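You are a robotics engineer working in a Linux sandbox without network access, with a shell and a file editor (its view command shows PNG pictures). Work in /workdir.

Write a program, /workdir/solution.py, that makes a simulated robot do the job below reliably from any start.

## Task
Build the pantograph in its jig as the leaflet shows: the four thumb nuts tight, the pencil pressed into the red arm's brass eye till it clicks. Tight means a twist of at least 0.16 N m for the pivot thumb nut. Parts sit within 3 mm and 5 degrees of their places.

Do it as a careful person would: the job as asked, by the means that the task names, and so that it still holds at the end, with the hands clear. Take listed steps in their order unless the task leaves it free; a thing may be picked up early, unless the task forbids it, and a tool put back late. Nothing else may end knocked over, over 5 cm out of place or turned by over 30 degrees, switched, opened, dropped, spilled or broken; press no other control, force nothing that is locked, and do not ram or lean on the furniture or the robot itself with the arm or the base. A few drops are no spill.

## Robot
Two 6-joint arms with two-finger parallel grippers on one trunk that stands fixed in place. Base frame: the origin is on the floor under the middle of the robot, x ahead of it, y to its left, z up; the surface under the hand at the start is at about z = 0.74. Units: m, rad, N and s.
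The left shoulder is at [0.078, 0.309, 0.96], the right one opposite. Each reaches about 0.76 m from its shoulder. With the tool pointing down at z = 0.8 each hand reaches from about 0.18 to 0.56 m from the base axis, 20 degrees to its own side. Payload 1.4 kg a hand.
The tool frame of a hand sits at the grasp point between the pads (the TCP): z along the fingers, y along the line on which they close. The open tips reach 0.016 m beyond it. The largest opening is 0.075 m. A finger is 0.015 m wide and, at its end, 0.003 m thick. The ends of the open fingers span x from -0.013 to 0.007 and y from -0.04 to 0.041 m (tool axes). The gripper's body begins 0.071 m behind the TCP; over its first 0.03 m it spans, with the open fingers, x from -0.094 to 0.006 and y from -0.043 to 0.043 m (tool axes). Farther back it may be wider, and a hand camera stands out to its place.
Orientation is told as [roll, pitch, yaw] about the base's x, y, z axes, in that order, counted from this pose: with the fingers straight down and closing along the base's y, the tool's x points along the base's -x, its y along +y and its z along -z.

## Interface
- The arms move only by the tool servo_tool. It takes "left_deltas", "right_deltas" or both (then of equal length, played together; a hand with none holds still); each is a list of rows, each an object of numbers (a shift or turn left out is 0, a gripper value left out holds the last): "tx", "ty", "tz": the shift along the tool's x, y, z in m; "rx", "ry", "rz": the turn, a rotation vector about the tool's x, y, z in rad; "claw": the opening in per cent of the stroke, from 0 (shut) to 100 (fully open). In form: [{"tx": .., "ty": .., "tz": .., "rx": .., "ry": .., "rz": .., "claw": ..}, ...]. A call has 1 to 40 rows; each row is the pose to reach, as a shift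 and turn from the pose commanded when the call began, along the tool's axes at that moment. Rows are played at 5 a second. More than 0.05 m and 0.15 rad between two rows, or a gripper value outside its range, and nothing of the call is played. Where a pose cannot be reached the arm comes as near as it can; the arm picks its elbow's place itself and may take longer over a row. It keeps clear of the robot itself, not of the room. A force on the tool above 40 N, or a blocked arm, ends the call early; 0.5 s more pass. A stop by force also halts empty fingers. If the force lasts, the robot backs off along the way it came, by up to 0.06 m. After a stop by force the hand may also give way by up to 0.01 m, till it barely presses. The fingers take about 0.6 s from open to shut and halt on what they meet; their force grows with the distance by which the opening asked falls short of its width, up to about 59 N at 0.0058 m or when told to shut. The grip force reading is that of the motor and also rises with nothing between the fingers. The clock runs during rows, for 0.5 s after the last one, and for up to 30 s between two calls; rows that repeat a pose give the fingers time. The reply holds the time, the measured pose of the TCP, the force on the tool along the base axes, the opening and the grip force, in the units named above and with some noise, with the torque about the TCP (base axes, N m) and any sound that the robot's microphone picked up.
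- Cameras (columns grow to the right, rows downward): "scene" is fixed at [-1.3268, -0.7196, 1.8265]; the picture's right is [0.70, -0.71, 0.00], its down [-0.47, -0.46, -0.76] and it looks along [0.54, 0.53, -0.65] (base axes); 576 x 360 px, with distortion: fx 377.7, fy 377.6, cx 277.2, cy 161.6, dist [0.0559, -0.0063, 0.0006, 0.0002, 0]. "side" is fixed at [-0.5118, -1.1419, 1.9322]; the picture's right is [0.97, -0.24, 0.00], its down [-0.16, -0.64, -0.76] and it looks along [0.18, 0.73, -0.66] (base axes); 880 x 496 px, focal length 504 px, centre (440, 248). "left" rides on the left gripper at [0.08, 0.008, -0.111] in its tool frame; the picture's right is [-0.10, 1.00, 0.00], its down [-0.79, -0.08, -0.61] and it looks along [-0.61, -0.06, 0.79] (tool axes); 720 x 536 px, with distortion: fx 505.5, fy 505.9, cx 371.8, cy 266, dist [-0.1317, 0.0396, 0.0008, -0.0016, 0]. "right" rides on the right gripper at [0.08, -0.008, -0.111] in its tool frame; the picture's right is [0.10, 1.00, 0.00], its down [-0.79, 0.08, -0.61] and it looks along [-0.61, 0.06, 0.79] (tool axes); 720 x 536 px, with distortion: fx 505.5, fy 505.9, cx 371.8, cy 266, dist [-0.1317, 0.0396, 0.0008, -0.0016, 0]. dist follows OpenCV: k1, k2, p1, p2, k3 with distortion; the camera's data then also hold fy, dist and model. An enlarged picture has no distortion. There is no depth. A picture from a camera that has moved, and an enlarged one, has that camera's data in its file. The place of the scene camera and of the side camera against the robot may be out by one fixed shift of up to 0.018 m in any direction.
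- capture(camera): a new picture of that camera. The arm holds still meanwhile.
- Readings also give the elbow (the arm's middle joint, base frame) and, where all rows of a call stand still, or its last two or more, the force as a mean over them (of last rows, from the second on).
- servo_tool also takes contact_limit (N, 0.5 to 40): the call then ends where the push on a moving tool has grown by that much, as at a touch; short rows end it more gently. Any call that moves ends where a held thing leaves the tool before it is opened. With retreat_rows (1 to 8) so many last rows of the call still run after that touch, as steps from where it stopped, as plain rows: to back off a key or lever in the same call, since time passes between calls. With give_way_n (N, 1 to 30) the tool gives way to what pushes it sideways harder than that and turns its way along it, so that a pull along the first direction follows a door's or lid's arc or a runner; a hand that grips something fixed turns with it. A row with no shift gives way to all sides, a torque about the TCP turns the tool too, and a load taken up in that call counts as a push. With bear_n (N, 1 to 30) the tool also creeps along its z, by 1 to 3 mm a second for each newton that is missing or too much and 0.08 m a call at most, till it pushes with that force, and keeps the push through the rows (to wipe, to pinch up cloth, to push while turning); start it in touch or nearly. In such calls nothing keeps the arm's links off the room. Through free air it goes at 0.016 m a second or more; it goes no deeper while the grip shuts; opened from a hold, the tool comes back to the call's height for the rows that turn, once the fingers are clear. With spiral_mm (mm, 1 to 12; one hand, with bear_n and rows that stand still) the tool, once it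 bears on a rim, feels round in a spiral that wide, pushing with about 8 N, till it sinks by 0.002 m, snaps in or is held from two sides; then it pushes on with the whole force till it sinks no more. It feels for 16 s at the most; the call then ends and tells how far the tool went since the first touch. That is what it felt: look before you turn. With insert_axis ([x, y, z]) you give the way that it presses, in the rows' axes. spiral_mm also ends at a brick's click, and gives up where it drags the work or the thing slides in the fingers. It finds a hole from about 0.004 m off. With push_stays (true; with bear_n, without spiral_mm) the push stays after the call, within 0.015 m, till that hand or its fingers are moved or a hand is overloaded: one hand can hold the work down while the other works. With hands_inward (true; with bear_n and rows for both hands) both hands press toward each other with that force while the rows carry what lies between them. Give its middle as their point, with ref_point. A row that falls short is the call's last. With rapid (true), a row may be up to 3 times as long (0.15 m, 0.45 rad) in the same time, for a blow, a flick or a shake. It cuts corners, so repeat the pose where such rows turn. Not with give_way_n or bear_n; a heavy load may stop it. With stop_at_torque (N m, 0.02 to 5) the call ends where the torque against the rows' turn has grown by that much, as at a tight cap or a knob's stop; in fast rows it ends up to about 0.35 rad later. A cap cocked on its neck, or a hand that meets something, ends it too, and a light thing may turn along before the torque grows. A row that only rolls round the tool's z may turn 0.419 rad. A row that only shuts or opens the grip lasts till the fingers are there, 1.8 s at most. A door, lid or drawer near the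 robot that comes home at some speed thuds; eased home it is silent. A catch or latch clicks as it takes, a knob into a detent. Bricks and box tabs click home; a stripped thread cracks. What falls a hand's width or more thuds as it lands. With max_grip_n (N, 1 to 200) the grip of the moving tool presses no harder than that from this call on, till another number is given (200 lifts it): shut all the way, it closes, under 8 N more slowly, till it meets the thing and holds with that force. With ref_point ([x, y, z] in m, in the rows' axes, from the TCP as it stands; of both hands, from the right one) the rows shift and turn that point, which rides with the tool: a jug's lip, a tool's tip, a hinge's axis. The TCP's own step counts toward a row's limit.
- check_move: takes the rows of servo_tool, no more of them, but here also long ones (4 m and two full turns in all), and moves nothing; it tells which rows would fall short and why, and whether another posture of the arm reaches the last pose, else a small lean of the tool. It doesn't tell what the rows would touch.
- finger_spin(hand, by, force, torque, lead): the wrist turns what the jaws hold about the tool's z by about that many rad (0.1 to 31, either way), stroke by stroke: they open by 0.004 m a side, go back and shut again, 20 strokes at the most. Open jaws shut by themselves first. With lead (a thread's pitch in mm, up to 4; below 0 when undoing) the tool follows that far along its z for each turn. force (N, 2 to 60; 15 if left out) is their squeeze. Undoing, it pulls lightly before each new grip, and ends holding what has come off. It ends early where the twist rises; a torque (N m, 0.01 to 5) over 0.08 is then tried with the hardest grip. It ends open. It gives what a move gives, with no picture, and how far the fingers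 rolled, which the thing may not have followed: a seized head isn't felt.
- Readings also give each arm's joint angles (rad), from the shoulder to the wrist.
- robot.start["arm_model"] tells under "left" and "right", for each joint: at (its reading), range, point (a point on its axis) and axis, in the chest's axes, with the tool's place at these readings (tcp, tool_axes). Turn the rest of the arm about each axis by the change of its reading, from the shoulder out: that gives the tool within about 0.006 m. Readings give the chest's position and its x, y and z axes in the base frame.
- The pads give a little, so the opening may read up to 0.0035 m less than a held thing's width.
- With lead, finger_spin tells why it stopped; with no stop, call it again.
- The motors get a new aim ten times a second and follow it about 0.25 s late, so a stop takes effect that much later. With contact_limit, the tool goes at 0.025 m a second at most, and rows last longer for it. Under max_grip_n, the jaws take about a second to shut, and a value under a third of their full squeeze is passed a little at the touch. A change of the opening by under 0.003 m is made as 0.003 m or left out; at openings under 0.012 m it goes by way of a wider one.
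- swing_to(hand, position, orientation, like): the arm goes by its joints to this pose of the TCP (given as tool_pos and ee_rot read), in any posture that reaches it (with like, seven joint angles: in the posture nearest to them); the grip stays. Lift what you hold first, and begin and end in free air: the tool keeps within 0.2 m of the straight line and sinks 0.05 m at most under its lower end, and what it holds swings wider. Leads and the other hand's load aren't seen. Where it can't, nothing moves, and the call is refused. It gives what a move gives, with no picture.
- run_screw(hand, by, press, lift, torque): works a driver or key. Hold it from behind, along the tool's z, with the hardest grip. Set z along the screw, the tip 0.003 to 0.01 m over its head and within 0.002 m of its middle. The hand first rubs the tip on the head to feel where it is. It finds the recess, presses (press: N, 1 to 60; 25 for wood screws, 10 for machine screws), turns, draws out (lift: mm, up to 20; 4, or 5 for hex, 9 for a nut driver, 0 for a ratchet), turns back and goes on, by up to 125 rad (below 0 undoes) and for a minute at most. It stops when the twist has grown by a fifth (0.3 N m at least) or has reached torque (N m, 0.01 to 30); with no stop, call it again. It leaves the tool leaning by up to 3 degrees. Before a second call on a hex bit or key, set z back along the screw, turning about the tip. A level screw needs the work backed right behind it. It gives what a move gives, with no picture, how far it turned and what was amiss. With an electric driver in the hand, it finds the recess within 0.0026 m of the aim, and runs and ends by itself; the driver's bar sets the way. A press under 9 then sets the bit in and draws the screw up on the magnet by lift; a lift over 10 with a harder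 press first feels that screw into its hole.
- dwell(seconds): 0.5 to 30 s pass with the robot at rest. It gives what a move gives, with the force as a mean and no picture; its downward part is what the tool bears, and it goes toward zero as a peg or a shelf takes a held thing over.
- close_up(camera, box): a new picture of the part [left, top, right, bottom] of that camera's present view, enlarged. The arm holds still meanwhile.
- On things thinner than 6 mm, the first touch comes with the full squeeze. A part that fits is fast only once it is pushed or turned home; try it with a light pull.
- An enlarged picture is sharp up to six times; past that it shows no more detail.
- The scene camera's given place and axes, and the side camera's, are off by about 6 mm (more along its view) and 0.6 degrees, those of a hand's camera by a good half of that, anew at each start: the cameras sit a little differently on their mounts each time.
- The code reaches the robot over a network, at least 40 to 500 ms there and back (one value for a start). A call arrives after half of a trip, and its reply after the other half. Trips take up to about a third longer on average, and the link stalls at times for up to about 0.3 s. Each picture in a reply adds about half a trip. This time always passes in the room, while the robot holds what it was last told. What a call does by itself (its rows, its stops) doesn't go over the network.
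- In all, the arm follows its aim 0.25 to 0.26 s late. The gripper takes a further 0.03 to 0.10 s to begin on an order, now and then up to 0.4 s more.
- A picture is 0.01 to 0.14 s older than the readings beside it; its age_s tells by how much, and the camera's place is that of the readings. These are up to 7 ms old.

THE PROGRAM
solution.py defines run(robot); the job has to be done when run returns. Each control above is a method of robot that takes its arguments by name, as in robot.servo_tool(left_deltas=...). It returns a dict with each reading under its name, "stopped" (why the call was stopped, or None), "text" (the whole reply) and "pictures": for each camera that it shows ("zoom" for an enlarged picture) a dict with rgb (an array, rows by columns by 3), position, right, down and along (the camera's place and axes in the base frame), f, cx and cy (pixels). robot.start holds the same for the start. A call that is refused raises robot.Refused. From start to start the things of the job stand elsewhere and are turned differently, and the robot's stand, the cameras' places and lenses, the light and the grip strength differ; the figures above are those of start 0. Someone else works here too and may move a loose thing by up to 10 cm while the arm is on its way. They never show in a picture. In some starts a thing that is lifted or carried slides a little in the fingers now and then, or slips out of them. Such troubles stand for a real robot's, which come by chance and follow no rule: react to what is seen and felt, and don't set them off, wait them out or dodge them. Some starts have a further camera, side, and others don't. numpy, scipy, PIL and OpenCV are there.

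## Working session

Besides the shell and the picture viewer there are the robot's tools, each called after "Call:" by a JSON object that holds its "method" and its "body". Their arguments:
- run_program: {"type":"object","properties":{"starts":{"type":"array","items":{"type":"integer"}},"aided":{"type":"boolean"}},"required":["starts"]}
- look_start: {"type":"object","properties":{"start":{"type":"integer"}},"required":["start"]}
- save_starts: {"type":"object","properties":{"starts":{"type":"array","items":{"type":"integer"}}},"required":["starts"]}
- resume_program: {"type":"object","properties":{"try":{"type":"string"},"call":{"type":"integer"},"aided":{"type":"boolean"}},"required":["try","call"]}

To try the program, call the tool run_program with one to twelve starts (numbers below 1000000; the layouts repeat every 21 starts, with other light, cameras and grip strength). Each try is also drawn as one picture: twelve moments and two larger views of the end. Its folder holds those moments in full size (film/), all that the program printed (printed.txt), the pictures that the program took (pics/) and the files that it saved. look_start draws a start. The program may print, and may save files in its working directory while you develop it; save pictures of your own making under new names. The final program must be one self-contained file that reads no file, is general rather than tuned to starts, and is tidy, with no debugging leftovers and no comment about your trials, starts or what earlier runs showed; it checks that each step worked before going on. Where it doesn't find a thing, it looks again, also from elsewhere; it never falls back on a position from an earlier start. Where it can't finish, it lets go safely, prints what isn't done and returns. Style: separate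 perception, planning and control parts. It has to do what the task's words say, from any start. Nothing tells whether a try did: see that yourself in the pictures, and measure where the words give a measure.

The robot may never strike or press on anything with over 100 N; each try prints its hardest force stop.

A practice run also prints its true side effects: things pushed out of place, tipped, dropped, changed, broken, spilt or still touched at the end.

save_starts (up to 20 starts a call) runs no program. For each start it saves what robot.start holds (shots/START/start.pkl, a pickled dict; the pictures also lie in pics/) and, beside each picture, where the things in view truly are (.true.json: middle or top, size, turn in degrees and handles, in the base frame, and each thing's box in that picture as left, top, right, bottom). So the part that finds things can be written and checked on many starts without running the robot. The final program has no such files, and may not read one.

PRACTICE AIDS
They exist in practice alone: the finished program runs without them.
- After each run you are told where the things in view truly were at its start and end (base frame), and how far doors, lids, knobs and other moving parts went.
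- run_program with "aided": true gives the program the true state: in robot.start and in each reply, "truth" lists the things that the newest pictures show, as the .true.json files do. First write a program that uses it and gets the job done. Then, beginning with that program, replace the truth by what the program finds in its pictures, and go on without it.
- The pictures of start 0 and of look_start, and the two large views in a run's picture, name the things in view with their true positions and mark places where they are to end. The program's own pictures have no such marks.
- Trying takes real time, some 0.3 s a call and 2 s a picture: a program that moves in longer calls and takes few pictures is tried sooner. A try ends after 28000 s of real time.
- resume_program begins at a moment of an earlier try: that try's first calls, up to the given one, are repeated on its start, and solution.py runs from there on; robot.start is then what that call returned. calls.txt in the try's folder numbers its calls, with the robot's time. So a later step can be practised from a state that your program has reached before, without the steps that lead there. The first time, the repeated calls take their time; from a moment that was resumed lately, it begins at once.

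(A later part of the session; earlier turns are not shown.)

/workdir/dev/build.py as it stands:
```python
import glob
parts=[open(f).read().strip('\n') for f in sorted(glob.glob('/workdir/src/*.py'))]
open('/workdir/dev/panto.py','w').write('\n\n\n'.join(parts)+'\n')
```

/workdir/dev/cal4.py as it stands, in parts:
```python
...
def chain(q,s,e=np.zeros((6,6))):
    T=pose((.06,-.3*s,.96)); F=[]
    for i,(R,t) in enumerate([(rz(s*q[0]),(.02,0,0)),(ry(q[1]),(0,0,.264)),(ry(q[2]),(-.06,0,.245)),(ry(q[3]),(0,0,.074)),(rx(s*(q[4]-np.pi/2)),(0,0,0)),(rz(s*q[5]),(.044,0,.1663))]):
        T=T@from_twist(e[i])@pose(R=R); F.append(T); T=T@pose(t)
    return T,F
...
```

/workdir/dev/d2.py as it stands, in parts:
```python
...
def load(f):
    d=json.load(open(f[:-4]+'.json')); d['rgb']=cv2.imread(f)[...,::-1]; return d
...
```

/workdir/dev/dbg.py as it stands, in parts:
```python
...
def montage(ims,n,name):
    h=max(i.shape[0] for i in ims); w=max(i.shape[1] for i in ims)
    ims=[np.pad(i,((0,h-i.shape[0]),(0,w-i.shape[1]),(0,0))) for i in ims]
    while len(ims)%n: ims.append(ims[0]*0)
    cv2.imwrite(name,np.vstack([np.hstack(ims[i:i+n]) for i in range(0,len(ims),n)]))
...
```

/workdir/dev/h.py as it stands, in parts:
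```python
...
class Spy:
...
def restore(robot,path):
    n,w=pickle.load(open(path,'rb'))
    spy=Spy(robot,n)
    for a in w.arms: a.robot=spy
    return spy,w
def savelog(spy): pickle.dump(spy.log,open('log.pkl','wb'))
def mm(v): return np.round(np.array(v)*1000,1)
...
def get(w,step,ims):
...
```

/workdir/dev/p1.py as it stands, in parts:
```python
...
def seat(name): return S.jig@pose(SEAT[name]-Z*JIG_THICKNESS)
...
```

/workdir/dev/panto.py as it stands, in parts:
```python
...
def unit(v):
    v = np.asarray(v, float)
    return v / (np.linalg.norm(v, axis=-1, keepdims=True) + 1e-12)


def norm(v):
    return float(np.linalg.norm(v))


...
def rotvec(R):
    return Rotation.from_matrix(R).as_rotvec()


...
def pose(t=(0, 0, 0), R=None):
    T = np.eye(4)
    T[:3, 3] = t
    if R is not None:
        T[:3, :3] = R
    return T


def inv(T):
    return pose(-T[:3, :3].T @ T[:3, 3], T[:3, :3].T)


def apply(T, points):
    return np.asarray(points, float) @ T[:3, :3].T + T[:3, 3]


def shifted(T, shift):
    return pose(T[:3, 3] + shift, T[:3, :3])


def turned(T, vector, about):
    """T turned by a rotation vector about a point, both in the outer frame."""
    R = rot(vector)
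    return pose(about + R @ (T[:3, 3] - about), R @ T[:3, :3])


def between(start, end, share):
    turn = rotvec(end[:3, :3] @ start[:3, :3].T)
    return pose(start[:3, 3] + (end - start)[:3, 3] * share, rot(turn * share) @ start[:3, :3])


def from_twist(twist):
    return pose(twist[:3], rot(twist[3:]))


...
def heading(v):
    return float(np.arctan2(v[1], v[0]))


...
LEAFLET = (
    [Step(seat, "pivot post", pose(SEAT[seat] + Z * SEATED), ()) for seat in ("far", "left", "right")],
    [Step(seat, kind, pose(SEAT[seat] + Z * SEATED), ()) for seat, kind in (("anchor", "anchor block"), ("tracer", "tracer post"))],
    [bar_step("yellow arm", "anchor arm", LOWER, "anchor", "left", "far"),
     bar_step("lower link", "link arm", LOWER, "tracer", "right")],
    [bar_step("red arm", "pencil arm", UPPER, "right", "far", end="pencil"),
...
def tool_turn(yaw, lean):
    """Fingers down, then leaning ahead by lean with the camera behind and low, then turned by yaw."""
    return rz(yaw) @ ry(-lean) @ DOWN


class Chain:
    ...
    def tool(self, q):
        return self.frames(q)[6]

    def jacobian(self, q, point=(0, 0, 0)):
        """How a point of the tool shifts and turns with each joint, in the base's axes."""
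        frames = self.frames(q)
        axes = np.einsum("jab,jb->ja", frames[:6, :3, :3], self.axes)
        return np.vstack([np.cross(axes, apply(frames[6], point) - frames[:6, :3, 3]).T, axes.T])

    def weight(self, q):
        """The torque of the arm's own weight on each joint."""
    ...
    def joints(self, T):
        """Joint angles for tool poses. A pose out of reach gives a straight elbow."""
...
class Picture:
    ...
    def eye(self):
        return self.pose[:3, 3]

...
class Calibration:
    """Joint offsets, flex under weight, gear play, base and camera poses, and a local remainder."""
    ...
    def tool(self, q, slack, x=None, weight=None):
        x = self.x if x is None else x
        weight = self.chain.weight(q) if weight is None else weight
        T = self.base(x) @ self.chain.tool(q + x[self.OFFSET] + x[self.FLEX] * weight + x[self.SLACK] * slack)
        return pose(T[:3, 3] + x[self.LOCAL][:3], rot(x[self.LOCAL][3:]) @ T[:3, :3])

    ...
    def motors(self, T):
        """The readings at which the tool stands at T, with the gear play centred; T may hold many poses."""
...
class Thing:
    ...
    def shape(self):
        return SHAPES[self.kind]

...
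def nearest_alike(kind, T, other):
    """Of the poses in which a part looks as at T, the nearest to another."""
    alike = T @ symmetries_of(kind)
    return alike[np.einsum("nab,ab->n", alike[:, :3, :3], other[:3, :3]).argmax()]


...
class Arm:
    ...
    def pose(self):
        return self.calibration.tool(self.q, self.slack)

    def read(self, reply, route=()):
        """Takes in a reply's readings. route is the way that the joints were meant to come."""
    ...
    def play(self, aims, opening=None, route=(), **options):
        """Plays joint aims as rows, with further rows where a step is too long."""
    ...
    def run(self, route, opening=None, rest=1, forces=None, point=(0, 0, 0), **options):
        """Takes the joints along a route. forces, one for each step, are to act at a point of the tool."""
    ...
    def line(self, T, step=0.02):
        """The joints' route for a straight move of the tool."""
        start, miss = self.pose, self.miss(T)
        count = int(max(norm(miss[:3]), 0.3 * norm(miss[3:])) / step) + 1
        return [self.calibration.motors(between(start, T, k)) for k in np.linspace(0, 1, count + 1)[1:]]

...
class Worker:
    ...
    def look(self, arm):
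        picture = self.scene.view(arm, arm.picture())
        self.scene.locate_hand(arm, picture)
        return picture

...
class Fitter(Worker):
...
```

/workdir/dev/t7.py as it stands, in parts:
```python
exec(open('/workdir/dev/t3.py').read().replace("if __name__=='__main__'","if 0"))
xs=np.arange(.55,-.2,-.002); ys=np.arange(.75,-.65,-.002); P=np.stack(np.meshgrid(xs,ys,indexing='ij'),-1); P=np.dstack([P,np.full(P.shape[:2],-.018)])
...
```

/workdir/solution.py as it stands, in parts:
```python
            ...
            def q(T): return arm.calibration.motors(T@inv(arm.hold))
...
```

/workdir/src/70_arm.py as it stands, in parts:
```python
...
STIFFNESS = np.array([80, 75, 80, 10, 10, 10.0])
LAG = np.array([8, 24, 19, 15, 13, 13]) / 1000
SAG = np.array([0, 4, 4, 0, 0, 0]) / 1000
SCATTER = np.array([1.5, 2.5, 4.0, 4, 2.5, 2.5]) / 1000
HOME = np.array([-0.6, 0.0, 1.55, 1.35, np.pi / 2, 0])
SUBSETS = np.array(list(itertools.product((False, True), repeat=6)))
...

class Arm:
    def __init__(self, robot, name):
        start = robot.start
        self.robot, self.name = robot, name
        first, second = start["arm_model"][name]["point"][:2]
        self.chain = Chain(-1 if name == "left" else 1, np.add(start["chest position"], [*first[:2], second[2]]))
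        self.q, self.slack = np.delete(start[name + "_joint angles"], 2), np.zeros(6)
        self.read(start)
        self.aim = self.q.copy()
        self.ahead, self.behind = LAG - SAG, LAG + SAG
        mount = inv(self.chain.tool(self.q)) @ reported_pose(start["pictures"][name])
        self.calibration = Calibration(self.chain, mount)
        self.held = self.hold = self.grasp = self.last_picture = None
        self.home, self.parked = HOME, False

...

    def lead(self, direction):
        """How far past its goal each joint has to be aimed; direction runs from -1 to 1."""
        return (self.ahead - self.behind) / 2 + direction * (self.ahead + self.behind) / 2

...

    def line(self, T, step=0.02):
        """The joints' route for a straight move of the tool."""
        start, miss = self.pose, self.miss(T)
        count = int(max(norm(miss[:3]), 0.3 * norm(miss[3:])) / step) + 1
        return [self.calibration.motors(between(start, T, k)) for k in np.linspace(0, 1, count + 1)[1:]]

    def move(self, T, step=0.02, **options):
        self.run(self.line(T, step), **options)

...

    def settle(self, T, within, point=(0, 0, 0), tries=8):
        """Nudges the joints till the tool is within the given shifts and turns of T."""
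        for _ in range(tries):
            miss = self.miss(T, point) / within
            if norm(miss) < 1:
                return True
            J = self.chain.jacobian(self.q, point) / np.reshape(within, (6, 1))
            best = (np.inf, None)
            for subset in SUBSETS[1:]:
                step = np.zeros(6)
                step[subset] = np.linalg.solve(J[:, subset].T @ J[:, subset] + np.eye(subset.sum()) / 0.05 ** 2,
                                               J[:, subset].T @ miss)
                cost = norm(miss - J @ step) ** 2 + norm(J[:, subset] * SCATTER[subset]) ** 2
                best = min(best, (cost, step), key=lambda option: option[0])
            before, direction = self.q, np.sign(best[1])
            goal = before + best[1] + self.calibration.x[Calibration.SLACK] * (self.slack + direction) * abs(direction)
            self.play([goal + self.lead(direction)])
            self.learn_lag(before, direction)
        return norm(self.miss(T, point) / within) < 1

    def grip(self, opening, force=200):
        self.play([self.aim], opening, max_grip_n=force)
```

Call:
{"method": "resume_program", "body": {"try": "runs/017_start1", "call": 116}}

```text
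start 1: the program ran to its end; ended at 283 s after 60 calls; force stops 0; side effects: pg post0 is still touched; picture: runs/018_start1/film.png
truly, at the start (base frame, m): pivot post middle [0.662, -0.073, 0.767], turned -110.0 degrees; tracer post middle [0.331, -0.348, 0.749], turned 130.0 degrees; pivot post middle [0.404, -0.282, 0.767], turned -15.0 degrees; pivot post middle [0.644, -0.43, 0.767], turned -164.0 degrees; anchor block middle [0.619, -0.208, 0.763], turned -94.0 degrees; anchor arm middle [0.414, 0.329, 0.759], turned 166.0 degrees; link arm middle [0.424, 0.368, 0.759], turned 166.0 degrees; pencil arm middle [0.433, 0.407, 0.759], turned 166.0 degrees; link arm middle [0.442, 0.446, 0.759], turned 166.0 degrees; pivot thumb nut middle [0.371, -0.326, 0.747], turned 71.0 degrees; pivot thumb nut middle [0.301, -0.415, 0.747], turned -74.0 degrees; pivot thumb nut middle [0.51, -0.214, 0.747], turned 128.0 degrees; pivot thumb nut middle [0.734, -0.313, 0.747], turned -58.0 degrees; pantograph pencil middle [0.457, -0.427, 0.783], turned -82.0 degrees; arm rest middle [0.428, 0.388, 0.748], turned -104.0 degrees; post holder middle [0.515, -0.305, 0.749], turned -90.0 degrees
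truly, at the end (base frame, m): pivot post middle [0.449, -0.061, 0.795], turned -90.0 degrees; tracer post middle [0.331, -0.348, 0.749], turned 130.0 degrees; pivot post middle [0.557, 0.03, 0.771], turned 1.0 degrees; pivot post middle [0.45, 0.12, 0.771], turned -90.0 degrees; anchor block middle [0.619, -0.208, 0.763], turned -94.0 degrees; anchor arm middle [0.414, 0.329, 0.759], turned 166.0 degrees; link arm middle [0.424, 0.368, 0.759], turned 166.0 degrees; pencil arm middle [0.433, 0.407, 0.759], turned 166.0 degrees; link arm middle [0.442, 0.446, 0.759], turned 166.0 degrees; pivot thumb nut middle [0.371, -0.326, 0.747], turned 71.0 degrees; pivot thumb nut middle [0.301, -0.415, 0.747], turned -74.0 degrees; pivot thumb nut middle [0.51, -0.214, 0.747], turned 128.0 degrees; pivot thumb nut middle [0.734, -0.313, 0.747], turned -58.0 degrees; pantograph pencil middle [0.457, -0.427, 0.783], turned -82.0 degrees; post holder middle [0.515, -0.305, 0.749], turned -90.0 degrees; side upright middle [0.46, 0.635, 0.845], turned -90.0 degrees
seat x [0. 1. 0.] y [-1.  0.  0.]
(1, 1) over [-2.  -1.5  3.1] read [-2.3 -2.1  3. ] rot [-86. -86.   1.] F [-0.1  0.4  1.3]
(1, 1) dip  [ 0.4 -4.7 -2. ] read [-0.5 -5.2 -2.5] rot [-78. -99.  -0.] F [ 0.5 -1.4  3.8]
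(1, 1) push [ 0.3 -4.6 -1.9] read [-0.7 -4.8 -3. ] rot [-77. -99.  -0.] F [ 0.5 -1.1  6.1]
(1, 1) push [ 0.8 -5.1 -2. ] read [ 0.5 -4.2 -3.1] rot [ -75. -100.    2.] F [ 1.1 -0.3  6.9]
(1, 1) push [ 1.8 -5.3 -2. ] read [ 1.6 -3.1 -3.4] rot [-73. -99.   6.] F [2.2 0.5 7. ]
(1, 1) end  [ 2.3 -4.1 -0.7] read [ 1.7 -4.  -1.8] rot [  8. -18.   1.] F [ 4.1 -5.1 12.1]
(-1, 1) over [-3.2  0.6  1.9] read [-2.6 -0.1  1.5] rot [ 84. -84.   5.] F [1.1 1.1 1.9]
(-1, 1) dip  [-4.9 -2.9 -1.7] read [-4.3 -3.2 -2.5] rot [ 92. -96.   5.] F [-0.6 -2.4  3.9]
(-1, 1) push [-4.9 -3.3 -1.7] read [-4.1 -3.2 -3.4] rot [ 92. -97.   4.] F [-2.  -3.3  7.7]
(-1, 1) push [-4.9 -3.7 -1.8] read [-3.9 -3.3 -3.7] rot [ 92. -98.   3.] F [-1.8 -2.3  8.2]
(-1, 1) push [-4.5 -3.7 -1.6] read [-3.3 -3.  -4.2] rot [ 92. -98.   2.] F [-1.7 -3.   9.3]
(-1, 1) end  [-4.3 -3.5 -0.6] read [-3.5 -3.8 -2. ] rot [ 17. -18.   7.] F [-3.  -3.7  9.6]
(1, -1) over [-1.3 -2.8  4.5] read [-1.4 -2.4  4.1] rot [-80.  85.   4.] F [-0.2 -0.2  1.9]
(1, -1) dip  [-0.1  0.6 -3. ] read [-0.5  0.8 -3.4] rot [-78.  74.   2.] F [0.3 0.3 2.4]
(1, -1) push [-0.5 -0.3 -8.5] read [-1.3  0.2 -9.5] rot [-79.  78.   2.] F [-0.4 -0.3  5.7]
(1, -1) push [ 0.8  0.2 -8.7] read [ 0.4  0.3 -9. ] rot [-78.  76.   3.] F [0.3 0.9 3.8]
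(1, -1) push [ 1.2  0.5 -8.8] read [ 1.1  0.6 -8.7] rot [-78.  75.   3.] F [1.9 1.4 3.3]
(1, -1) end  [ 0.5  0.2 -7.9] read [-0.  -0.7 -9.9] rot [-0. -6.  3.] F [-0.4 -1.   5.9]
(-1, -1) over [-4.1 -2.7  3.9] read [-3.9 -2.7  3.8] rot [87. 82.  4.] F [ 0.3 -0.4  1.8]
(-1, -1) dip  [-4.7 -0.2 -1.8] read [-4.4 -0.1 -2. ] rot [90. 74.  4.] F [1.  0.8 1.8]
(-1, -1) push [-4.5 -0.2 -1.8] read [-3.8 -0.3 -2.9] rot [90. 72.  3.] F [-0.9  1.7  6.9]
(-1, -1) push [-4.   0.6 -1.9] read [-3.   1.1 -2.9] rot [91. 68. -1.] F [0.2 2.5 7.5]
(-1, -1) push [-3.3  1.9 -1.9] read [-2.2  2.8 -2.9] rot [90. 65. -5.] F [0.8 3.6 6.9]
(-1, -1) end  [ 0.3  0.6 -7.9] read [ 1.1  0.4 -9.7] rot [  1. -11.   4.] F [ 0.2 -1.2  5.8]
```

```bash
cd /workdir; cat > dev/j1.py <<'E'
exec(open('/workdir/dev/h.py').read())
n,w=pickle.load(open(sys.argv[1],'rb')); arm=w.arms[0]
print('ahead',mm(arm.ahead),'behind',mm(arm.behind),'x slack',mm(arm.calibration.x[12:18]),'q',arm.q.round(2), 'weight',arm.chain.weight(arm.q))
k=0
for n,name,kw,r in pickle.load(open(sys.argv[2],'rb')):
    if name!='servo_tool': continue
    row=kw['right_deltas'][-1]
    aim=arm.chain.joints(arm.chain.tool(arm.aim)@from_twist(np.array([row[k] for k in('tx','ty','tz','rx','ry','rz')])))
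    q0=arm.q; arm.read(r)
    print(n,len(kw['right_deltas']),'daim',mm(aim-arm.aim).round(),'dq',mm(arm.q-q0).round(),'lag',mm(aim-arm.q).round()); arm.aim=aim
    k+=1
    if k>int(sys.argv[3]): break
print((arm.chain.jacobian(arm.q,arm.hold[:3,3])[:3]*1000).round())
E
python dev/j1.py runs/017_start1/ck_held.pkl runs/018_start1/log.pkl 26
```

```text
ahead [ 3.3 25.9 17.6 11.9 15.5 12.9] behind [ 2.9 41.8 14.  25.2 14.8 14.2] x slack [2.6 0.9 0.1 0.4 2.  0.9] q [ 0.5  0.5  2.1 -0.1  1.4 -0.2] weight [0.  9.1 5.3 1.1 0.1 0. ]
117 3 daim [ 54.  69.  48. -83. 158. -41.] dq [ 54.  40.  57. -85. 129. -39.] lag [  2.  10.  14. -27.  15. -14.]
118 4 daim [-10.  30.  10. -45. -28.  21.] dq [ -3.  21.  10. -51.  -0.   2.] lag [ -4.  19.  14. -21. -13.   6.]
120 5 daim [  3.  29.   7. -36.   9. -10.] dq [  2.  22.   5. -42.   1.  -1.] lag [ -3.  26.  16. -15.  -5.  -3.]
122 3 daim [ 0. 18. 12. 42.  2.  0.] dq [-0.  1.  1. -0. -0. -1.] lag [-2. 43. 26. 27. -4. -2.]
124 3 daim [ 11.   1.   2.  11. -40.  14.] dq [ 3.  0.  1. -3. -5.  2.] lag [  6.  44.  28.  42. -38.  10.]
126 3 daim [ 11.   1.   2.  11. -40.  14.] dq [ 1.  0. -0. -0. -4. -0.] lag [ 16.  45.  31.  53. -74.  24.]
128 12 daim [-78.  29. -56.  41. -42.  31.] dq [ -59.   13.  -40.   53. -111.   43.] lag [-3. 61. 14. 42. -5. 12.]
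130 6 daim [   8. -165.  -50.   53.   12.  -18.] dq [  2. -72. -20.  76.   0.  -0.] lag [  3. -32. -16.  19.   7.  -6.]
132 3 daim [ -22.   -1.  167. -266.  -59.   38.] dq [ -14.  -10.  129. -209.  -37.   19.] lag [ -6. -23.  22. -37. -15.  14.]
133 4 daim [  5.  91.   9. -48.  25. -12.] dq [  2.  50.  22. -70.   4.   0.] lag [ -3.  17.   9. -16.   6.   2.]
135 5 daim [ -2.  33. -18. -38.  -6.  -2.] dq [ -0.  22.  -2. -34.  -0.   0.] lag [ -5.  28.  -8. -19.   1.  -0.]
137 3 daim [ 0. 17. 11. 45.  5.  0.] dq [-1.  2.  1. -3.  0. -0.] lag [-4. 43.  3. 29.  6.  0.]
139 3 daim [-3.  5. 10. 44.  7. -0.] dq [ 0.  1. -0.  0.  2. -0.] lag [-7. 48. 13. 73. 11.  0.]
141 3 daim [-3.  5. 10. 44.  7. -0.] dq [-1.  0. -1.  2.  1.  0.] lag [ -8.  53.  25. 115.  17.  -0.]
143 12 daim [  30.   13. -142.  160.   37.  -30.] dq [  18.    7. -127.  229.   25.  -18.] lag [  4.  59.  10.  46.  30. -12.]
145 6 daim [ -10. -161.  -46.   50.  -34.   13.] dq [ -4. -70. -18.  78.  -5.   2.] lag [ -3. -32. -18.  18.   0.  -2.]
147 4 daim [  23.  102. -146.  244.   62.  -26.] dq [  18.   52. -149.  247.   52.  -15.] lag [  3.  18. -15.  15.  10. -13.]
148 4 daim [ -9.  27.  47. -85. -34.  20.] dq [ -4.  23.  19. -48. -14.   2.] lag [ -2.  21.  13. -22. -10.   4.]
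150 5 daim [  6.  24.  10. -34.  33.  -5.] dq [  3.  22.   6. -39.   8.  -0.] lag [  1.  23.  16. -16.  15.  -0.]
152 3 daim [-0. 18. 12. 35.  4.  0.] dq [ -0.  14.   4. -13.   1.  -2.] lag [ 2. 27. 24. 32. 19.  2.]
154 3 daim [  3.  -5. -10. -51.  -9.   0.] dq [ 3.  0. -1. -3. -2.  1.] lag [  1.  21.  14. -16.  11.   0.]
156 3 daim [  3.  -5. -10. -51.  -9.   0.] dq [ 1. -0.  0. -2. -1.  1.] lag [  3.  16.   4. -64.   4.  -0.]
158 12 daim [ -28.  -15.  173. -102.  -44.   26.] dq [ -20.  -31.  147. -222.  -31.    9.] lag [-5. 32. 30. 56. -9. 16.]
160 6 daim [  10. -132.  -65.   40.   15.  -20.] dq [  5. -68. -21.  83.   2.  -1.] lag [ -0. -32. -14.  14.   3.  -4.]
162 3 daim [ -58.   70.  -45.   64. -141.   63.] dq [ -52.   18.  -45.   69. -113.   45.] lag [ -6.  19. -15.   8. -24.  14.]
163 4 daim [  6.  31.  44. -86.  -2. -12.] dq [  2.  32.  15. -56. -10.   2.] lag [ -2.  19.  14. -21. -17.   1.]
165 5 daim [ -3.  28.   7. -35.  33.  -6.] dq [ -1.  20.   4. -33.   4.  -0.] lag [ -4.  27.  17. -23.  12.  -5.]
[[-243. -194. -396. -231.  116.  -51.]
 [ 392.  -94. -191. -112. -168.   53.]
 [   0. -439. -299. -124.  -37.    8.]]
```

```bash
cd /workdir; cat > dev/j2.py <<'E'
exec(open('/workdir/dev/h.py').read())
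def records(run,ck=None):
    start=int(run.split('start')[1])
    class F: pass
    if ck: arms=pickle.load(open(ck,'rb'))[1].arms
    else:
        R=F(); R.start=pickle.load(open(f'/workdir/shots/{start}/start.pkl','rb')); arms=[Arm(R,n) for n in('right','left')]
    out=[]
    for n,name,kw,r in pickle.load(open(f'/workdir/runs/{run}/log.pkl','rb')):
        if name!='servo_tool': continue
        arm=arms[0] if 'right_deltas' in kw else arms[1]
        T=arm.chain.tool(arm.aim)
        aims=np.array([arm.aim]+[arm.chain.joints(T@from_twist(np.array([row.get(k,0) for k in('tx','ty','tz','rx','ry','rz')]))) for row in kw[arm.name+'_deltas']])
        q0=arm.q; arm.read(r); arm.aim=aims[-1]
        out.append(dict(n=n,arm=arm.name,aims=aims,q0=q0,q=arm.q,w=arm.chain.weight(arm.q),z=arm.chain.tool(arm.q)[2,3],F=arm.force))
    return out
if __name__=='__main__':
    D=records(sys.argv[1])
    ims=[]
    for j in range(6):
        im=np.full((330,440,3),255,np.uint8)
        cv2.line(im,(0,165),(440,165),(0,0,0)); 
        for g in range(-40,41,10): cv2.line(im,(0,165-g*4),(440,165-g*4),(200,200,200) if g else (0,0,0))
        rng=[(0,1),(3,15),(3,7.5),(-.6,1.6),(-.5,.5),(0,1)][j]
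        for d in D:
            dq=d['q'][j]-d['q0'][j]; lag=d['aims'][-1][j]-d['q'][j]
            if len(d['aims'])>20 and d['z']<.81: continue
            if abs(dq)>0.005:
                x=d['w'][j] if j not in(0,5) else min(1,abs(dq)*4)
                col=((0,0,255) if d['arm']=='right' else (255,0,0)) if len(d['aims'])>2 else (0,160,0)
                cv2.circle(im,(int((x-rng[0])/(rng[1]-rng[0])*430),int(165-lag*4000)),2,col,-1 if d['z']>.81 else 1)
        cv2.putText(im,f'J{j+1} {rng}',(5,15),0,.5,(0,0,0)); ims.append(im)
    montage(ims,3,'m1.png')
E
python dev/j2.py 016_start1
```

```text
(no output)
```

View /workdir/m1.png

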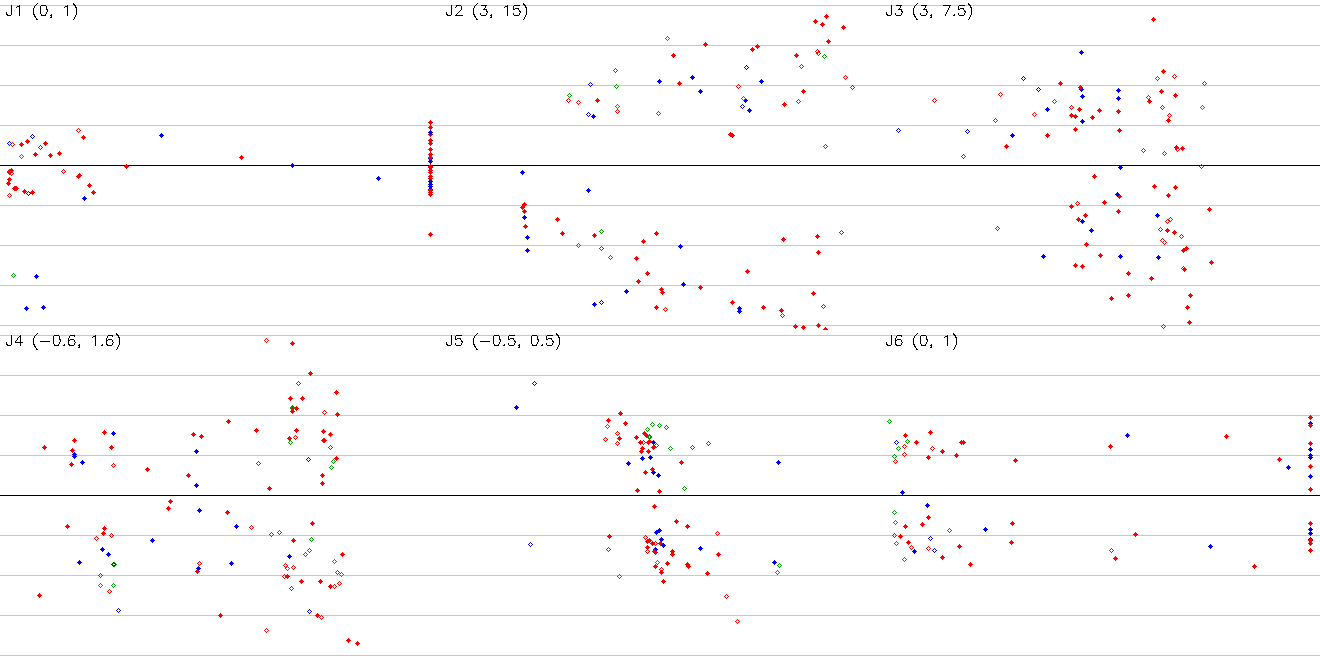

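```bash
cd /workdir; cat > solution.py <<'E'
exec(open('/workdir/dev/h.py').read())
def run(robot):
    spy=Spy(robot); w=Fitter(spy); D=[]
    try:
        for arm in w.arms:
            arm.run([arm.home])
        for arm in w.arms:
            side=-arm.chain.side
            for k,(x,y,lean) in enumerate(((0.30,0.25,0),(0.42,0.2,0.1),(0.45,0.1,0.6),(0.55,0.1,0.7),(0.62,0.15,0.95),(0.33,0.15,0.8))):
                p=np.array([x,y*side,0.9]); q=arm.chain.joints(pose(p,tool_turn(heading(p-arm.chain.shoulder)+0.2*(k%3-1),lean)))
                arm.run([q]); base=arm.q.copy()
                f=np.array([6,5+2.4*arm.chain.weight(q)[1],18,20,14,13])/1000
                for rep in range(2):
                  for s in (1,-1):
                    a0=arm.aim.copy(); a1=base+s*(f+0.02)
                    q0=arm.q; arm.play(list(np.linspace(a0,a1,6)[1:])+[a1]); D.append((arm.name,k,'ramp',s,arm.aim,arm.q,q0,arm.chain.weight(arm.q)))
                    if rep==0 and k in(1,3):
                        for i in range(8):
                            q0=arm.q; arm.play([arm.aim+s*0.003]*2); D.append((arm.name,k,'inc',s,arm.aim,arm.q,q0,arm.chain.weight(arm.q)))
            arm.run([arm.home])
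    except Exception:
        traceback.print_exc(file=sys.stdout)
    pickle.dump(D,open('D.pkl','wb'))
E
```

```text
(no output)
```

Call:
{"method": "run_program", "body": {"starts": [1,7]}}

```text
start 1: the program ran to its end; ended at 178 s after 128 calls; force stops 0; side effects: none; picture: runs/019_start1/film.png
truly, at the start (base frame, m): pivot post middle [0.662, -0.073, 0.767], turned -110.0 degrees; tracer post middle [0.331, -0.348, 0.749], turned 130.0 degrees; pivot post middle [0.404, -0.282, 0.767], turned -15.0 degrees; pivot post middle [0.644, -0.43, 0.767], turned -164.0 degrees; anchor block middle [0.619, -0.208, 0.763], turned -94.0 degrees; anchor arm middle [0.414, 0.329, 0.759], turned 166.0 degrees; link arm middle [0.424, 0.368, 0.759], turned 166.0 degrees; pencil arm middle [0.433, 0.407, 0.759], turned 166.0 degrees; link arm middle [0.442, 0.446, 0.759], turned 166.0 degrees; pivot thumb nut middle [0.371, -0.326, 0.747], turned 71.0 degrees; pivot thumb nut middle [0.301, -0.415, 0.747], turned -74.0 degrees; pivot thumb nut middle [0.51, -0.214, 0.747], turned 128.0 degrees; pivot thumb nut middle [0.734, -0.313, 0.747], turned -58.0 degrees; pantograph pencil middle [0.457, -0.427, 0.783], turned -82.0 degrees; arm rest middle [0.428, 0.388, 0.748], turned -104.0 degrees; post holder middle [0.515, -0.305, 0.749], turned -90.0 degrees
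truly, at the end (base frame, m): pivot post middle [0.662, -0.073, 0.767], turned -110.0 degrees; tracer post middle [0.331, -0.348, 0.749], turned 130.0 degrees; pivot post middle [0.644, -0.43, 0.767], turned -164.0 degrees; anchor block middle [0.619, -0.208, 0.763], turned -94.0 degrees; anchor arm middle [0.414, 0.329, 0.759], turned 166.0 degrees; link arm middle [0.424, 0.368, 0.759], turned 166.0 degrees; pencil arm middle [0.433, 0.407, 0.759], turned 166.0 degrees; link arm middle [0.442, 0.446, 0.759], turned 166.0 degrees; pivot thumb nut middle [0.371, -0.326, 0.747], turned 71.0 degrees; pivot thumb nut middle [0.301, -0.415, 0.747], turned -74.0 degrees; pivot thumb nut middle [0.51, -0.214, 0.747], turned 128.0 degrees; pivot thumb nut middle [0.734, -0.313, 0.747], turned -58.0 degrees; pantograph pencil middle [0.457, -0.427, 0.783], turned -82.0 degrees; side upright middle [0.46, 0.635, 0.845], turned -90.0 degrees; pencil stand middle [0.457, -0.427, 0.762], turned -82.0 degrees; brass thumb nut middle [0.355, 0.61, 0.747], turned -90.0 degrees

start 7: the program ran to its end; ended at 198 s after 128 calls; force stops 0; side effects: none; picture: runs/019_start7/film.png
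truly, at the start (base frame, m): pivot post middle [0.355, -0.392, 0.767], turned -41.0 degrees; tracer post middle [0.694, -0.36, 0.749], turned -59.0 degrees; pivot post middle [0.359, -0.301, 0.767], turned 150.0 degrees; pivot post middle [0.676, -0.27, 0.767], turned -115.0 degrees; anchor block middle [0.492, -0.446, 0.763], turned 133.0 degrees; anchor arm middle [0.39, 0.278, 0.759], turned 167.0 degrees; link arm middle [0.399, 0.317, 0.759], turned 167.0 degrees; pencil arm middle [0.408, 0.356, 0.759], turned 167.0 degrees; link arm middle [0.416, 0.395, 0.759], turned 167.0 degrees; pivot thumb nut middle [0.303, -0.37, 0.747], turned 109.0 degrees; pivot thumb nut middle [0.308, -0.282, 0.747], turned -30.0 degrees; pivot thumb nut middle [0.609, -0.438, 0.747], turned -117.0 degrees; pivot thumb nut middle [0.403, -0.278, 0.747], turned 173.0 degrees; pantograph pencil middle [0.416, -0.453, 0.783], turned -67.0 degrees; pencil stand middle [0.416, -0.453, 0.762], turned -67.0 degrees; post holder middle [0.515, -0.355, 0.749], turned -90.0 degrees
truly, at the end (base frame, m): pivot post middle [0.355, -0.392, 0.767], turned -41.0 degrees; tracer post middle [0.694, -0.36, 0.749], turned -59.0 degrees; pivot post middle [0.359, -0.301, 0.767], turned 150.0 degrees; pivot post middle [0.676, -0.27, 0.767], turned -115.0 degrees; anchor block middle [0.492, -0.446, 0.763], turned 133.0 degrees; anchor arm middle [0.39, 0.278, 0.759], turned 167.0 degrees; link arm middle [0.399, 0.317, 0.759], turned 167.0 degrees; pencil arm middle [0.408, 0.356, 0.759], turned 167.0 degrees; link arm middle [0.416, 0.395, 0.759], turned 167.0 degrees; pivot thumb nut middle [0.303, -0.37, 0.747], turned 109.0 degrees; pivot thumb nut middle [0.308, -0.282, 0.747],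 turned -30.0 degrees; pivot thumb nut middle [0.609, -0.438, 0.747], turned -117.0 degrees; pivot thumb nut middle [0.403, -0.278, 0.747], turned 173.0 degrees; pantograph pencil middle [0.416, -0.453, 0.783], turned -67.0 degrees; side upright middle [0.46, 0.585, 0.845], turned -90.0 degrees; pencil stand middle [0.416, -0.453, 0.762], turned -67.0 degrees
```

```bash
cd /workdir; cat > dev/j3.py <<'E'
exec(open('/workdir/dev/h.py').read())
np.set_printoptions(precision=1,linewidth=200)
ims=[]
Ds=[pickle.load(open(f'runs/019_start{s}/D.pkl','rb')) for s in(1,7)]
cols=[(0,0,255),(255,0,0),(0,160,0),(200,0,200)]
for j in range(6):
    im=np.full((330,440,3),255,np.uint8)
    for g in range(-40,41,10): cv2.line(im,(0,165-g*4),(440,165-g*4),(200,200,200) if g else (0,0,0))
    rng=[(-.5,5.5),(3,15),(3,7.5),(-.6,1.6),(-.5,5.5),(-.5,5.5)][j]
    for i,D in enumerate(Ds):
        for name,k,kind,s,aim,q,q0,wt in D:
            x=wt[j] if j in(1,2,3) else k+.1*(2*i+(name=='left'))
            if kind=='ramp': cv2.circle(im,(int((x-rng[0])/(rng[1]-rng[0])*430),int(165-(aim-q)[j]*4000)),3,cols[2*i+(name=='left')],-1)
    cv2.putText(im,f'J{j+1} {rng}',(5,15),0,.5,(0,0,0)); ims.append(im)
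montage(ims,3,'m1.png')
D=Ds[0]
for j in range(6):
  for k in (1,3):
    print('J',j+1,k,[int(round((aim-q)[j]*1000)) for name,kk,kind,s,aim,q,q0,wt in D if name=='right' and kk==k])
E
python dev/j3.py
```

```text
J 1 1 [8, 6, 9, 7, 6, 7, 6, 8, 9, -5, -5, -6, -5, -6, -5, -5, -3, -3, 0, -11]
J 1 3 [7, 7, 10, 6, 9, 6, 6, 7, 8, -2, -5, -3, -6, -4, -7, -5, -7, -4, 6, -7]
J 2 1 [18, 20, 23, 26, 18, 21, 24, 26, 23, -17, -20, -23, -26, -29, -30, -34, -27, -30, 17, -20]
J 2 3 [24, 26, 23, 26, 27, 27, 29, 28, 29, -20, -24, -27, -29, -29, -25, -27, -28, -29, 26, -20]
J 3 1 [8, 6, 7, 1, 5, 4, 7, 8, 11, -24, -21, -21, -10, -7, -10, -8, -14, -12, 15, -21]
J 3 3 [7, 8, 10, 5, 8, 11, 8, 7, 4, -24, -25, -23, -23, -13, -17, -19, -21, -23, 4, -24]
J 4 1 [14, 16, 12, 16, 7, 11, 9, 12, 11, -14, -15, -8, -11, -14, -12, -16, -13, -17, 12, -9]
J 4 3 [21, 22, 18, 16, 17, 14, 17, 19, 21, -12, -15, -18, -12, -15, -12, -14, -18, -20, 17, -15]
J 5 1 [14, 11, 14, 11, 12, 13, 10, 10, 9, -15, -11, -12, -14, -15, -11, -13, -9, -13, 12, -14]
J 5 3 [12, 12, 15, 10, 13, 14, 15, 12, 14, -12, -10, -9, -13, -9, -11, -11, -13, -10, 16, -13]
J 6 1 [14, 9, 11, 13, 8, 12, 15, 11, 14, -10, -9, -10, -9, -10, -9, -9, -7, -6, 12, -15]
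J 6 3 [12, 14, 16, 10, 12, 13, 14, 10, 13, -7, -8, -11, -15, -7, -8, -8, -9, -12, 17, -12]
```

View /workdir/m1.png

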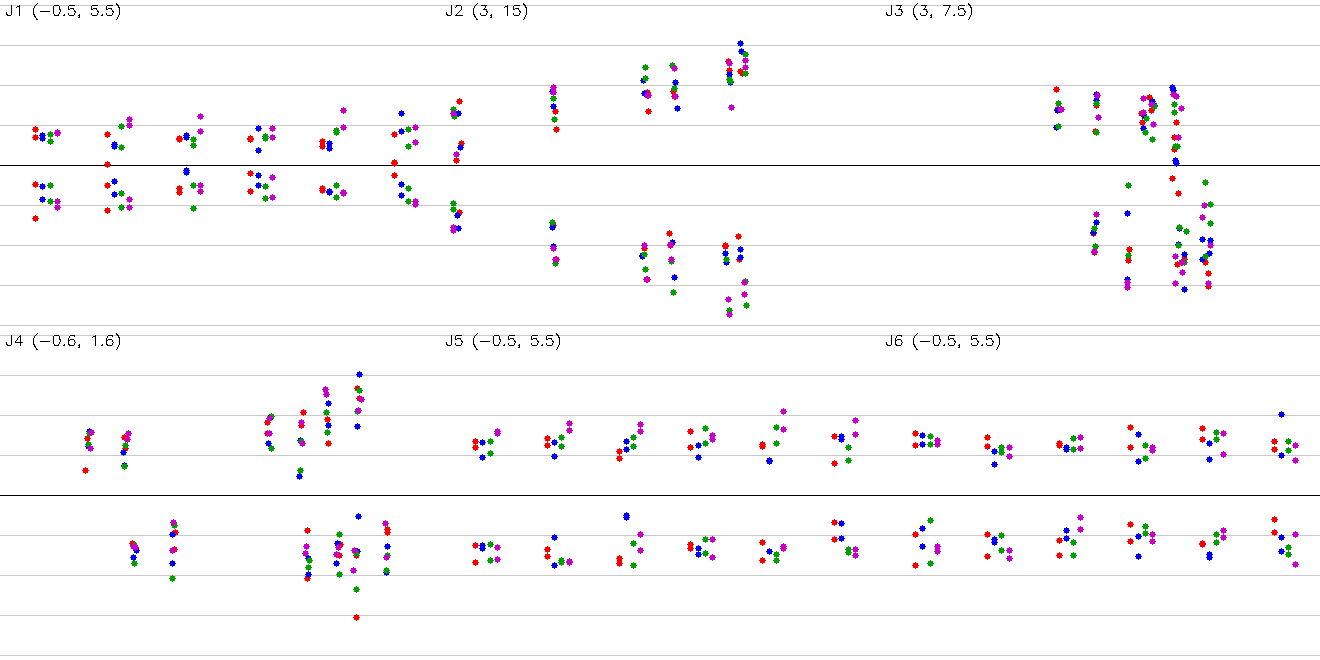

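```bash
cd /workdir; python - <<'E'
s=open('src/70_arm.py').read()
s=s.replace('''LAG = np.array([8, 24, 19, 15, 13, 13]) / 1000
SAG = np.array([0, 4, 4, 0, 0, 0]) / 1000
SCATTER = np.array([1.5, 2.5, 4.0, 4, 2.5, 2.5]) / 1000
''','''LAG = np.array([6.5, 8, 9, 12, 12.5, 12]) / 1000
LAG_BY_LOAD = np.array([0, 1.7, 1.2, 4, 4, 0]) / 1000
SAG_BY_LOAD = np.array([0, -0.3, -0.5, 2, 0, 0]) / 1000
SCATTER = np.array([1.8, 3.5, 5, 3, 2.2, 2.2]) / 1000
SHOULDER_JOINT = np.eye(6)[1]
''')
s=s.replace("        self.ahead, self.behind = LAG - SAG, LAG + SAG\n","")
a=s.index('    def lead(self'); b=s.index('    def line(self')
s=s[:a]+'''    def lead(self, q, direction):
        """How far past its goal each joint has to be aimed; direction runs from -1 to 1."""
        load = self.chain.weight(q)
        return SAG_BY_LOAD * load + direction * (LAG + LAG_BY_LOAD * abs(load))

    def run(self, route, opening=None, rest=1, forces=None, point=(0, 0, 0), **options):
        """Takes the joints along a route. forces, one for each step, are to act at a point of the tool."""
        trail, aims = self.q, []
        for k, q in enumerate(route):
            trail = q - np.clip(q - trail, -0.004, 0.004)
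            direction = (q - trail) / 0.004
            aims.append(q + self.lead(q, direction) + self.calibration.x[Calibration.SLACK] * direction)
            if forces is not None:
                aims[-1] = aims[-1] + self.chain.jacobian(q, point)[:3].T @ forces[k] / STIFFNESS
        self.play(aims + aims[-1:] * rest, opening, route[:-1], **options)

    def work(self, stages, point, drop=0.0, rest=1):
        """Lowers the held thing by drop, with the shoulder alone, then takes it through stages.

        A stage is the thing's pose (None to stay), the force at its point by then, and a number of rows.
        """
        point = apply(self.hold, point)
        turn = -drop / self.chain.jacobian(self.q, point)[2, 1]
        route = [self.q + SHOULDER_JOINT * turn * k for k in ((0.3, 0.65, 1, 1) if drop else (0,))]
        forces = [0 * Z] * len(route)
        start = self.calibration.tool(route[-1], self.slack) @ self.hold
        for T, force, count in stages:
            shares = np.linspace(0, 1, count + 1)[1:]
            route += [route[-1] if T is None else self.calibration.motors(between(start, T, k) @ inv(self.hold))
                      for k in shares]
            forces += [forces[-1] + (force - forces[-1]) * k for k in shares]
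            start = start if T is None else T
        self.run(route, rest=rest, forces=forces, point=point)

'''+s[b:]
a=s.index('    def settle(self'); b=s.index('    def grip(self')
s=s[:a]+'''    def settle(self, T, within, point=(0, 0, 0), landing=False, tries=8):
        """Nudges the joints till the tool is within the given shifts and turns of T.

        When landing, it is enough that the shoulder alone can bring it there.
        """
        for attempt in range(tries + 1):
            miss, J = self.miss(T, point), self.chain.jacobian(self.q, point)
            if landing:
                arc = J[:, 1] / J[2, 1]
                miss, J = miss - arc * miss[2], J - np.outer(arc, J[2])
            miss, J = miss / within, J / within[:, None]
            if norm(miss) < 1 + 0.1 * attempt or attempt == tries:
                return norm(miss)
            step = fewest_joints(J, miss)
            direction = np.sign(step) * (abs(step) > 0.0005)
            step += self.calibration.x[Calibration.SLACK] * (self.slack + direction) * abs(direction)
            aim = self.q + step + self.lead(self.q, direction)
            further = self.aim + 0.7 * step
            self.play([np.where((further - aim) * direction > 0, further, aim)])

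    def poise(self, T, point, within, height=0.005):
        """Brings the held thing over T, so that the shoulder alone can lower it there. Tells how far."""
        tool, point = T @ inv(self.hold), apply(self.hold, point)
        q = self.calibration.motors(tool)
        self.move(self.calibration.tool(q + SHOULDER_JOINT * height / self.chain.jacobian(q, point)[2, 1], 0), 0.008)
        self.last_settle = self.settle(tool, within, point, landing=True)
        return -self.miss(tool, point)[2]

'''+s[b:]
s=s.replace('''class Arm:
''','''def fewest_joints(J, miss):
    """A step of the joints against a miss. Each joint that moves adds its scatter, so few are used."""
    options = []
    for subset in SUBSETS[1:]:
        step, used = np.zeros(6), J[:, subset]
        step[subset] = np.linalg.solve(used.T @ used + np.eye(subset.sum()) / 0.05 ** 2, used.T @ miss)
        options.append((norm(miss - J @ step) ** 2 + norm(used * SCATTER[subset]) ** 2 + 0.01 * subset.sum(), step))
    return min(options, key=lambda option: option[0])[1]


class Arm:
''')
open('src/70_arm.py','w').write(s)
E
python dev/build.py
cat > solution.py <<'E'
exec(open('/workdir/dev/h.py').read())
def run(robot):
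    spy,w=restore(robot,'/workdir/runs/017_start1/ck_held.pkl'); S=w.scene; ims=[]
    try:
        arm=w.arms[0]; seat=nearest_alike('pivot post',S.jig@LEAFLET[0][2].place,arm.pose@arm.hold)
        for v in range(5):
         out=[]
         for signs in ((1,1),(-1,1),(1,-1),(-1,-1))*(2 if v else 1):
            block = arm.held.shape.pieces[0]
            low = block.centre + block.half * (*signs, -1)
            a,b=seat[:3,0]*signs[0],seat[:3,1]*signs[1]; toward=unit(a+b)
            depth = S.jig[2, 3] - apply(seat, low)[2]
            tilted = turned(seat, np.cross(Z, toward) * (0.07 if v==4 else 0.12), apply(seat, low))
            over = shifted(tilted, Z * (depth-0.0015) - toward * 0.001)
            def rep(tag):
                cal=copy.deepcopy(arm.calibration); w.look(arm)
                T=arm.pose@arm.hold; d=apply(T,low)-apply(seat,low)-Z*depth
                arm.calibration=cal; d2=apply(arm.pose@arm.hold,low)-apply(seat,low)-Z*depth
                print(signs,tag,mm([d@a,d@b,d[2]]),'read',mm([d2@a,d2@b,d2[2]]),'rot',mm(rotvec(T[:3,:3]@seat[:3,:3].T)).round(),'F',np.round([-arm.force@a,-arm.force@b,arm.force[2]],1))
            arm.move(shifted(over,Z*0.014)@inv(arm.hold)); w.look(arm); n=spy.n
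            drop=arm.poise(over,low,np.r_[.5,.5,1,30,30,10]/1000); n=spy.n-n
            if v==0:
                print('tries',n,round(arm.last_settle,1),mm(drop))
                arm.work([(None,-2*Z,3)],low,drop+0.001); rep('land')
                arm.work([(None,-2*Z,1),(None,toward*4-2*Z,2),(None,toward*4-2*Z,2)],low); rep('push')
                st=[(None,toward*3-2*Z,1)]; drop=-0.001
            elif v in(1,4): st=[(None,-1.5*Z,2),(None,toward*4-1.5*Z,2),(None,toward*4-2*Z,2)]
            elif v==2: st=[(None,-1.5*Z,2)]+[(None,F-1.5*Z,k) for F in (4*a,4*b+a,4*a+b,3*toward) for k in (2,1)]
            elif v==3: st=[(None,-2*Z,3)]
            arm.work(st+[(shifted(seat, Z * 0.002), toward * (2 if v!=3 else 1) - Z * 3, 7),(seat,-Z*5,3)],low,drop+0.001)
            out.append((n,float(mm((arm.pose@arm.hold)[2,3]-seat[2,3]))))
            arm.move(shifted(arm.pose,Z*0.022),0.006)
         print(v,out)
    except Exception:
        traceback.print_exc(file=sys.stdout)
    savelog(spy)
E
```

```text
(no output)
```

Call:
{"method": "resume_program", "body": {"try": "runs/017_start1", "call": 116}}

```text
start 1: the program ran to its end; ended at 640 s after 281 calls; force stops 0; side effects: pg post0 is still touched; picture: runs/020_start1/film.png
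truly, at the start (base frame, m): pivot post middle [0.662, -0.073, 0.767], turned -110.0 degrees; tracer post middle [0.331, -0.348, 0.749], turned 130.0 degrees; pivot post middle [0.404, -0.282, 0.767], turned -15.0 degrees; pivot post middle [0.644, -0.43, 0.767], turned -164.0 degrees; anchor block middle [0.619, -0.208, 0.763], turned -94.0 degrees; anchor arm middle [0.414, 0.329, 0.759], turned 166.0 degrees; link arm middle [0.424, 0.368, 0.759], turned 166.0 degrees; pencil arm middle [0.433, 0.407, 0.759], turned 166.0 degrees; link arm middle [0.442, 0.446, 0.759], turned 166.0 degrees; pivot thumb nut middle [0.371, -0.326, 0.747], turned 71.0 degrees; pivot thumb nut middle [0.301, -0.415, 0.747], turned -74.0 degrees; pivot thumb nut middle [0.51, -0.214, 0.747], turned 128.0 degrees; pivot thumb nut middle [0.734, -0.313, 0.747], turned -58.0 degrees; pantograph pencil middle [0.457, -0.427, 0.783], turned -82.0 degrees; arm rest middle [0.428, 0.388, 0.748], turned -104.0 degrees; post holder middle [0.515, -0.305, 0.749], turned -90.0 degrees
truly, at the end (base frame, m): pivot post middle [0.448, -0.061, 0.791], turned -90.0 degrees; tracer post middle [0.331, -0.348, 0.749], turned 130.0 degrees; pivot post middle [0.557, 0.03, 0.771], turned 1.0 degrees; pivot post middle [0.45, 0.12, 0.771], turned -90.0 degrees; anchor block middle [0.619, -0.208, 0.763], turned -94.0 degrees; anchor arm middle [0.414, 0.329, 0.759], turned 166.0 degrees; link arm middle [0.424, 0.368, 0.759], turned 166.0 degrees; pencil arm middle [0.433, 0.407, 0.759], turned 166.0 degrees; link arm middle [0.442, 0.446, 0.759], turned 166.0 degrees; pivot thumb nut middle [0.371, -0.326, 0.747], turned 71.0 degrees; pivot thumb nut middle [0.301, -0.415, 0.747], turned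 -74.0 degrees; pivot thumb nut middle [0.51, -0.214, 0.747], turned 128.0 degrees; pivot thumb nut middle [0.734, -0.313, 0.747], turned -58.0 degrees; pantograph pencil middle [0.457, -0.427, 0.783], turned -82.0 degrees; post holder middle [0.515, -0.305, 0.749], turned -90.0 degrees; side upright middle [0.46, 0.635, 0.845], turned -90.0 degrees
tries 2 1.0 3.5
(1, 1) land [-0.3 -0.8 -2.3] read [-0.7 -0.5 -2.7] rot [-93. -86.   0.] F [ 0.2 -0.4  3. ]
(1, 1) push [ 1.   0.  -1.7] read [ 1.2  0.8 -2.6] rot [-90. -84.   5.] F [1.4 2.7 0.5]
tries 3 0.7 2.7
(-1, 1) land [-0.8 -0.5 -4.4] read [-0.4 -0.1 -5. ] rot [ 71. -74.   5.] F [0.7 0.4 2.2]
(-1, 1) push [-0.6 -0.6 -4.5] read [ 0.3  0.3 -5.5] rot [ 70. -74.   5.] F [1.9 2.3 1.9]
tries 2 0.7 2.0
(1, -1) land [ 0.2 -1.  -2.4] read [-0.2 -0.9 -3. ] rot [-81.  89.  -3.] F [ 0.2 -0.   2.7]
(1, -1) push [ 2.2  1.8 -1.3] read [ 2.5  2.5 -0.7] rot [-75.  77.  -2.] F [1.6 2.4 1.8]
tries 8 1.4 3.0
(-1, -1) land [-0.8 -0.5 -3. ] read [-0.5 -0.7 -3.3] rot [ 87. 102.  -8.] F [ 0.  -0.3  1.7]
(-1, -1) push [ 0.7  0.5 -3.7] read [ 1.3  1.2 -3.4] rot [ 83.  98. -16.] F [ 3.   0.3 -0.3]
0 [(2, -1.6), (3, -1.5), (2, -2.4), (8, -2.8)]
1 [(2, -1.6), (2, -1.6), (4, -2.7), (4, -1.6), (2, -1.8), (3, -1.8), (3, 5.0), (2, -2.1)]
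2 [(3, -1.6), (3, -1.6), (2, -3.0), (5, -1.8), (2, -1.6), (3, -1.4), (2, -1.8), (4, -1.7)]
3 [(2, -1.8), (4, -1.7), (3, -2.4), (2, -2.0), (2, -1.5), (4, -2.0), (7, -3.1), (3, -1.7)]
4 [(3, -1.5), (4, -1.5), (7, -1.4), (2, -1.9), (4, -1.5), (2, -2.0), (4, -2.3), (7, -2.2)]
```

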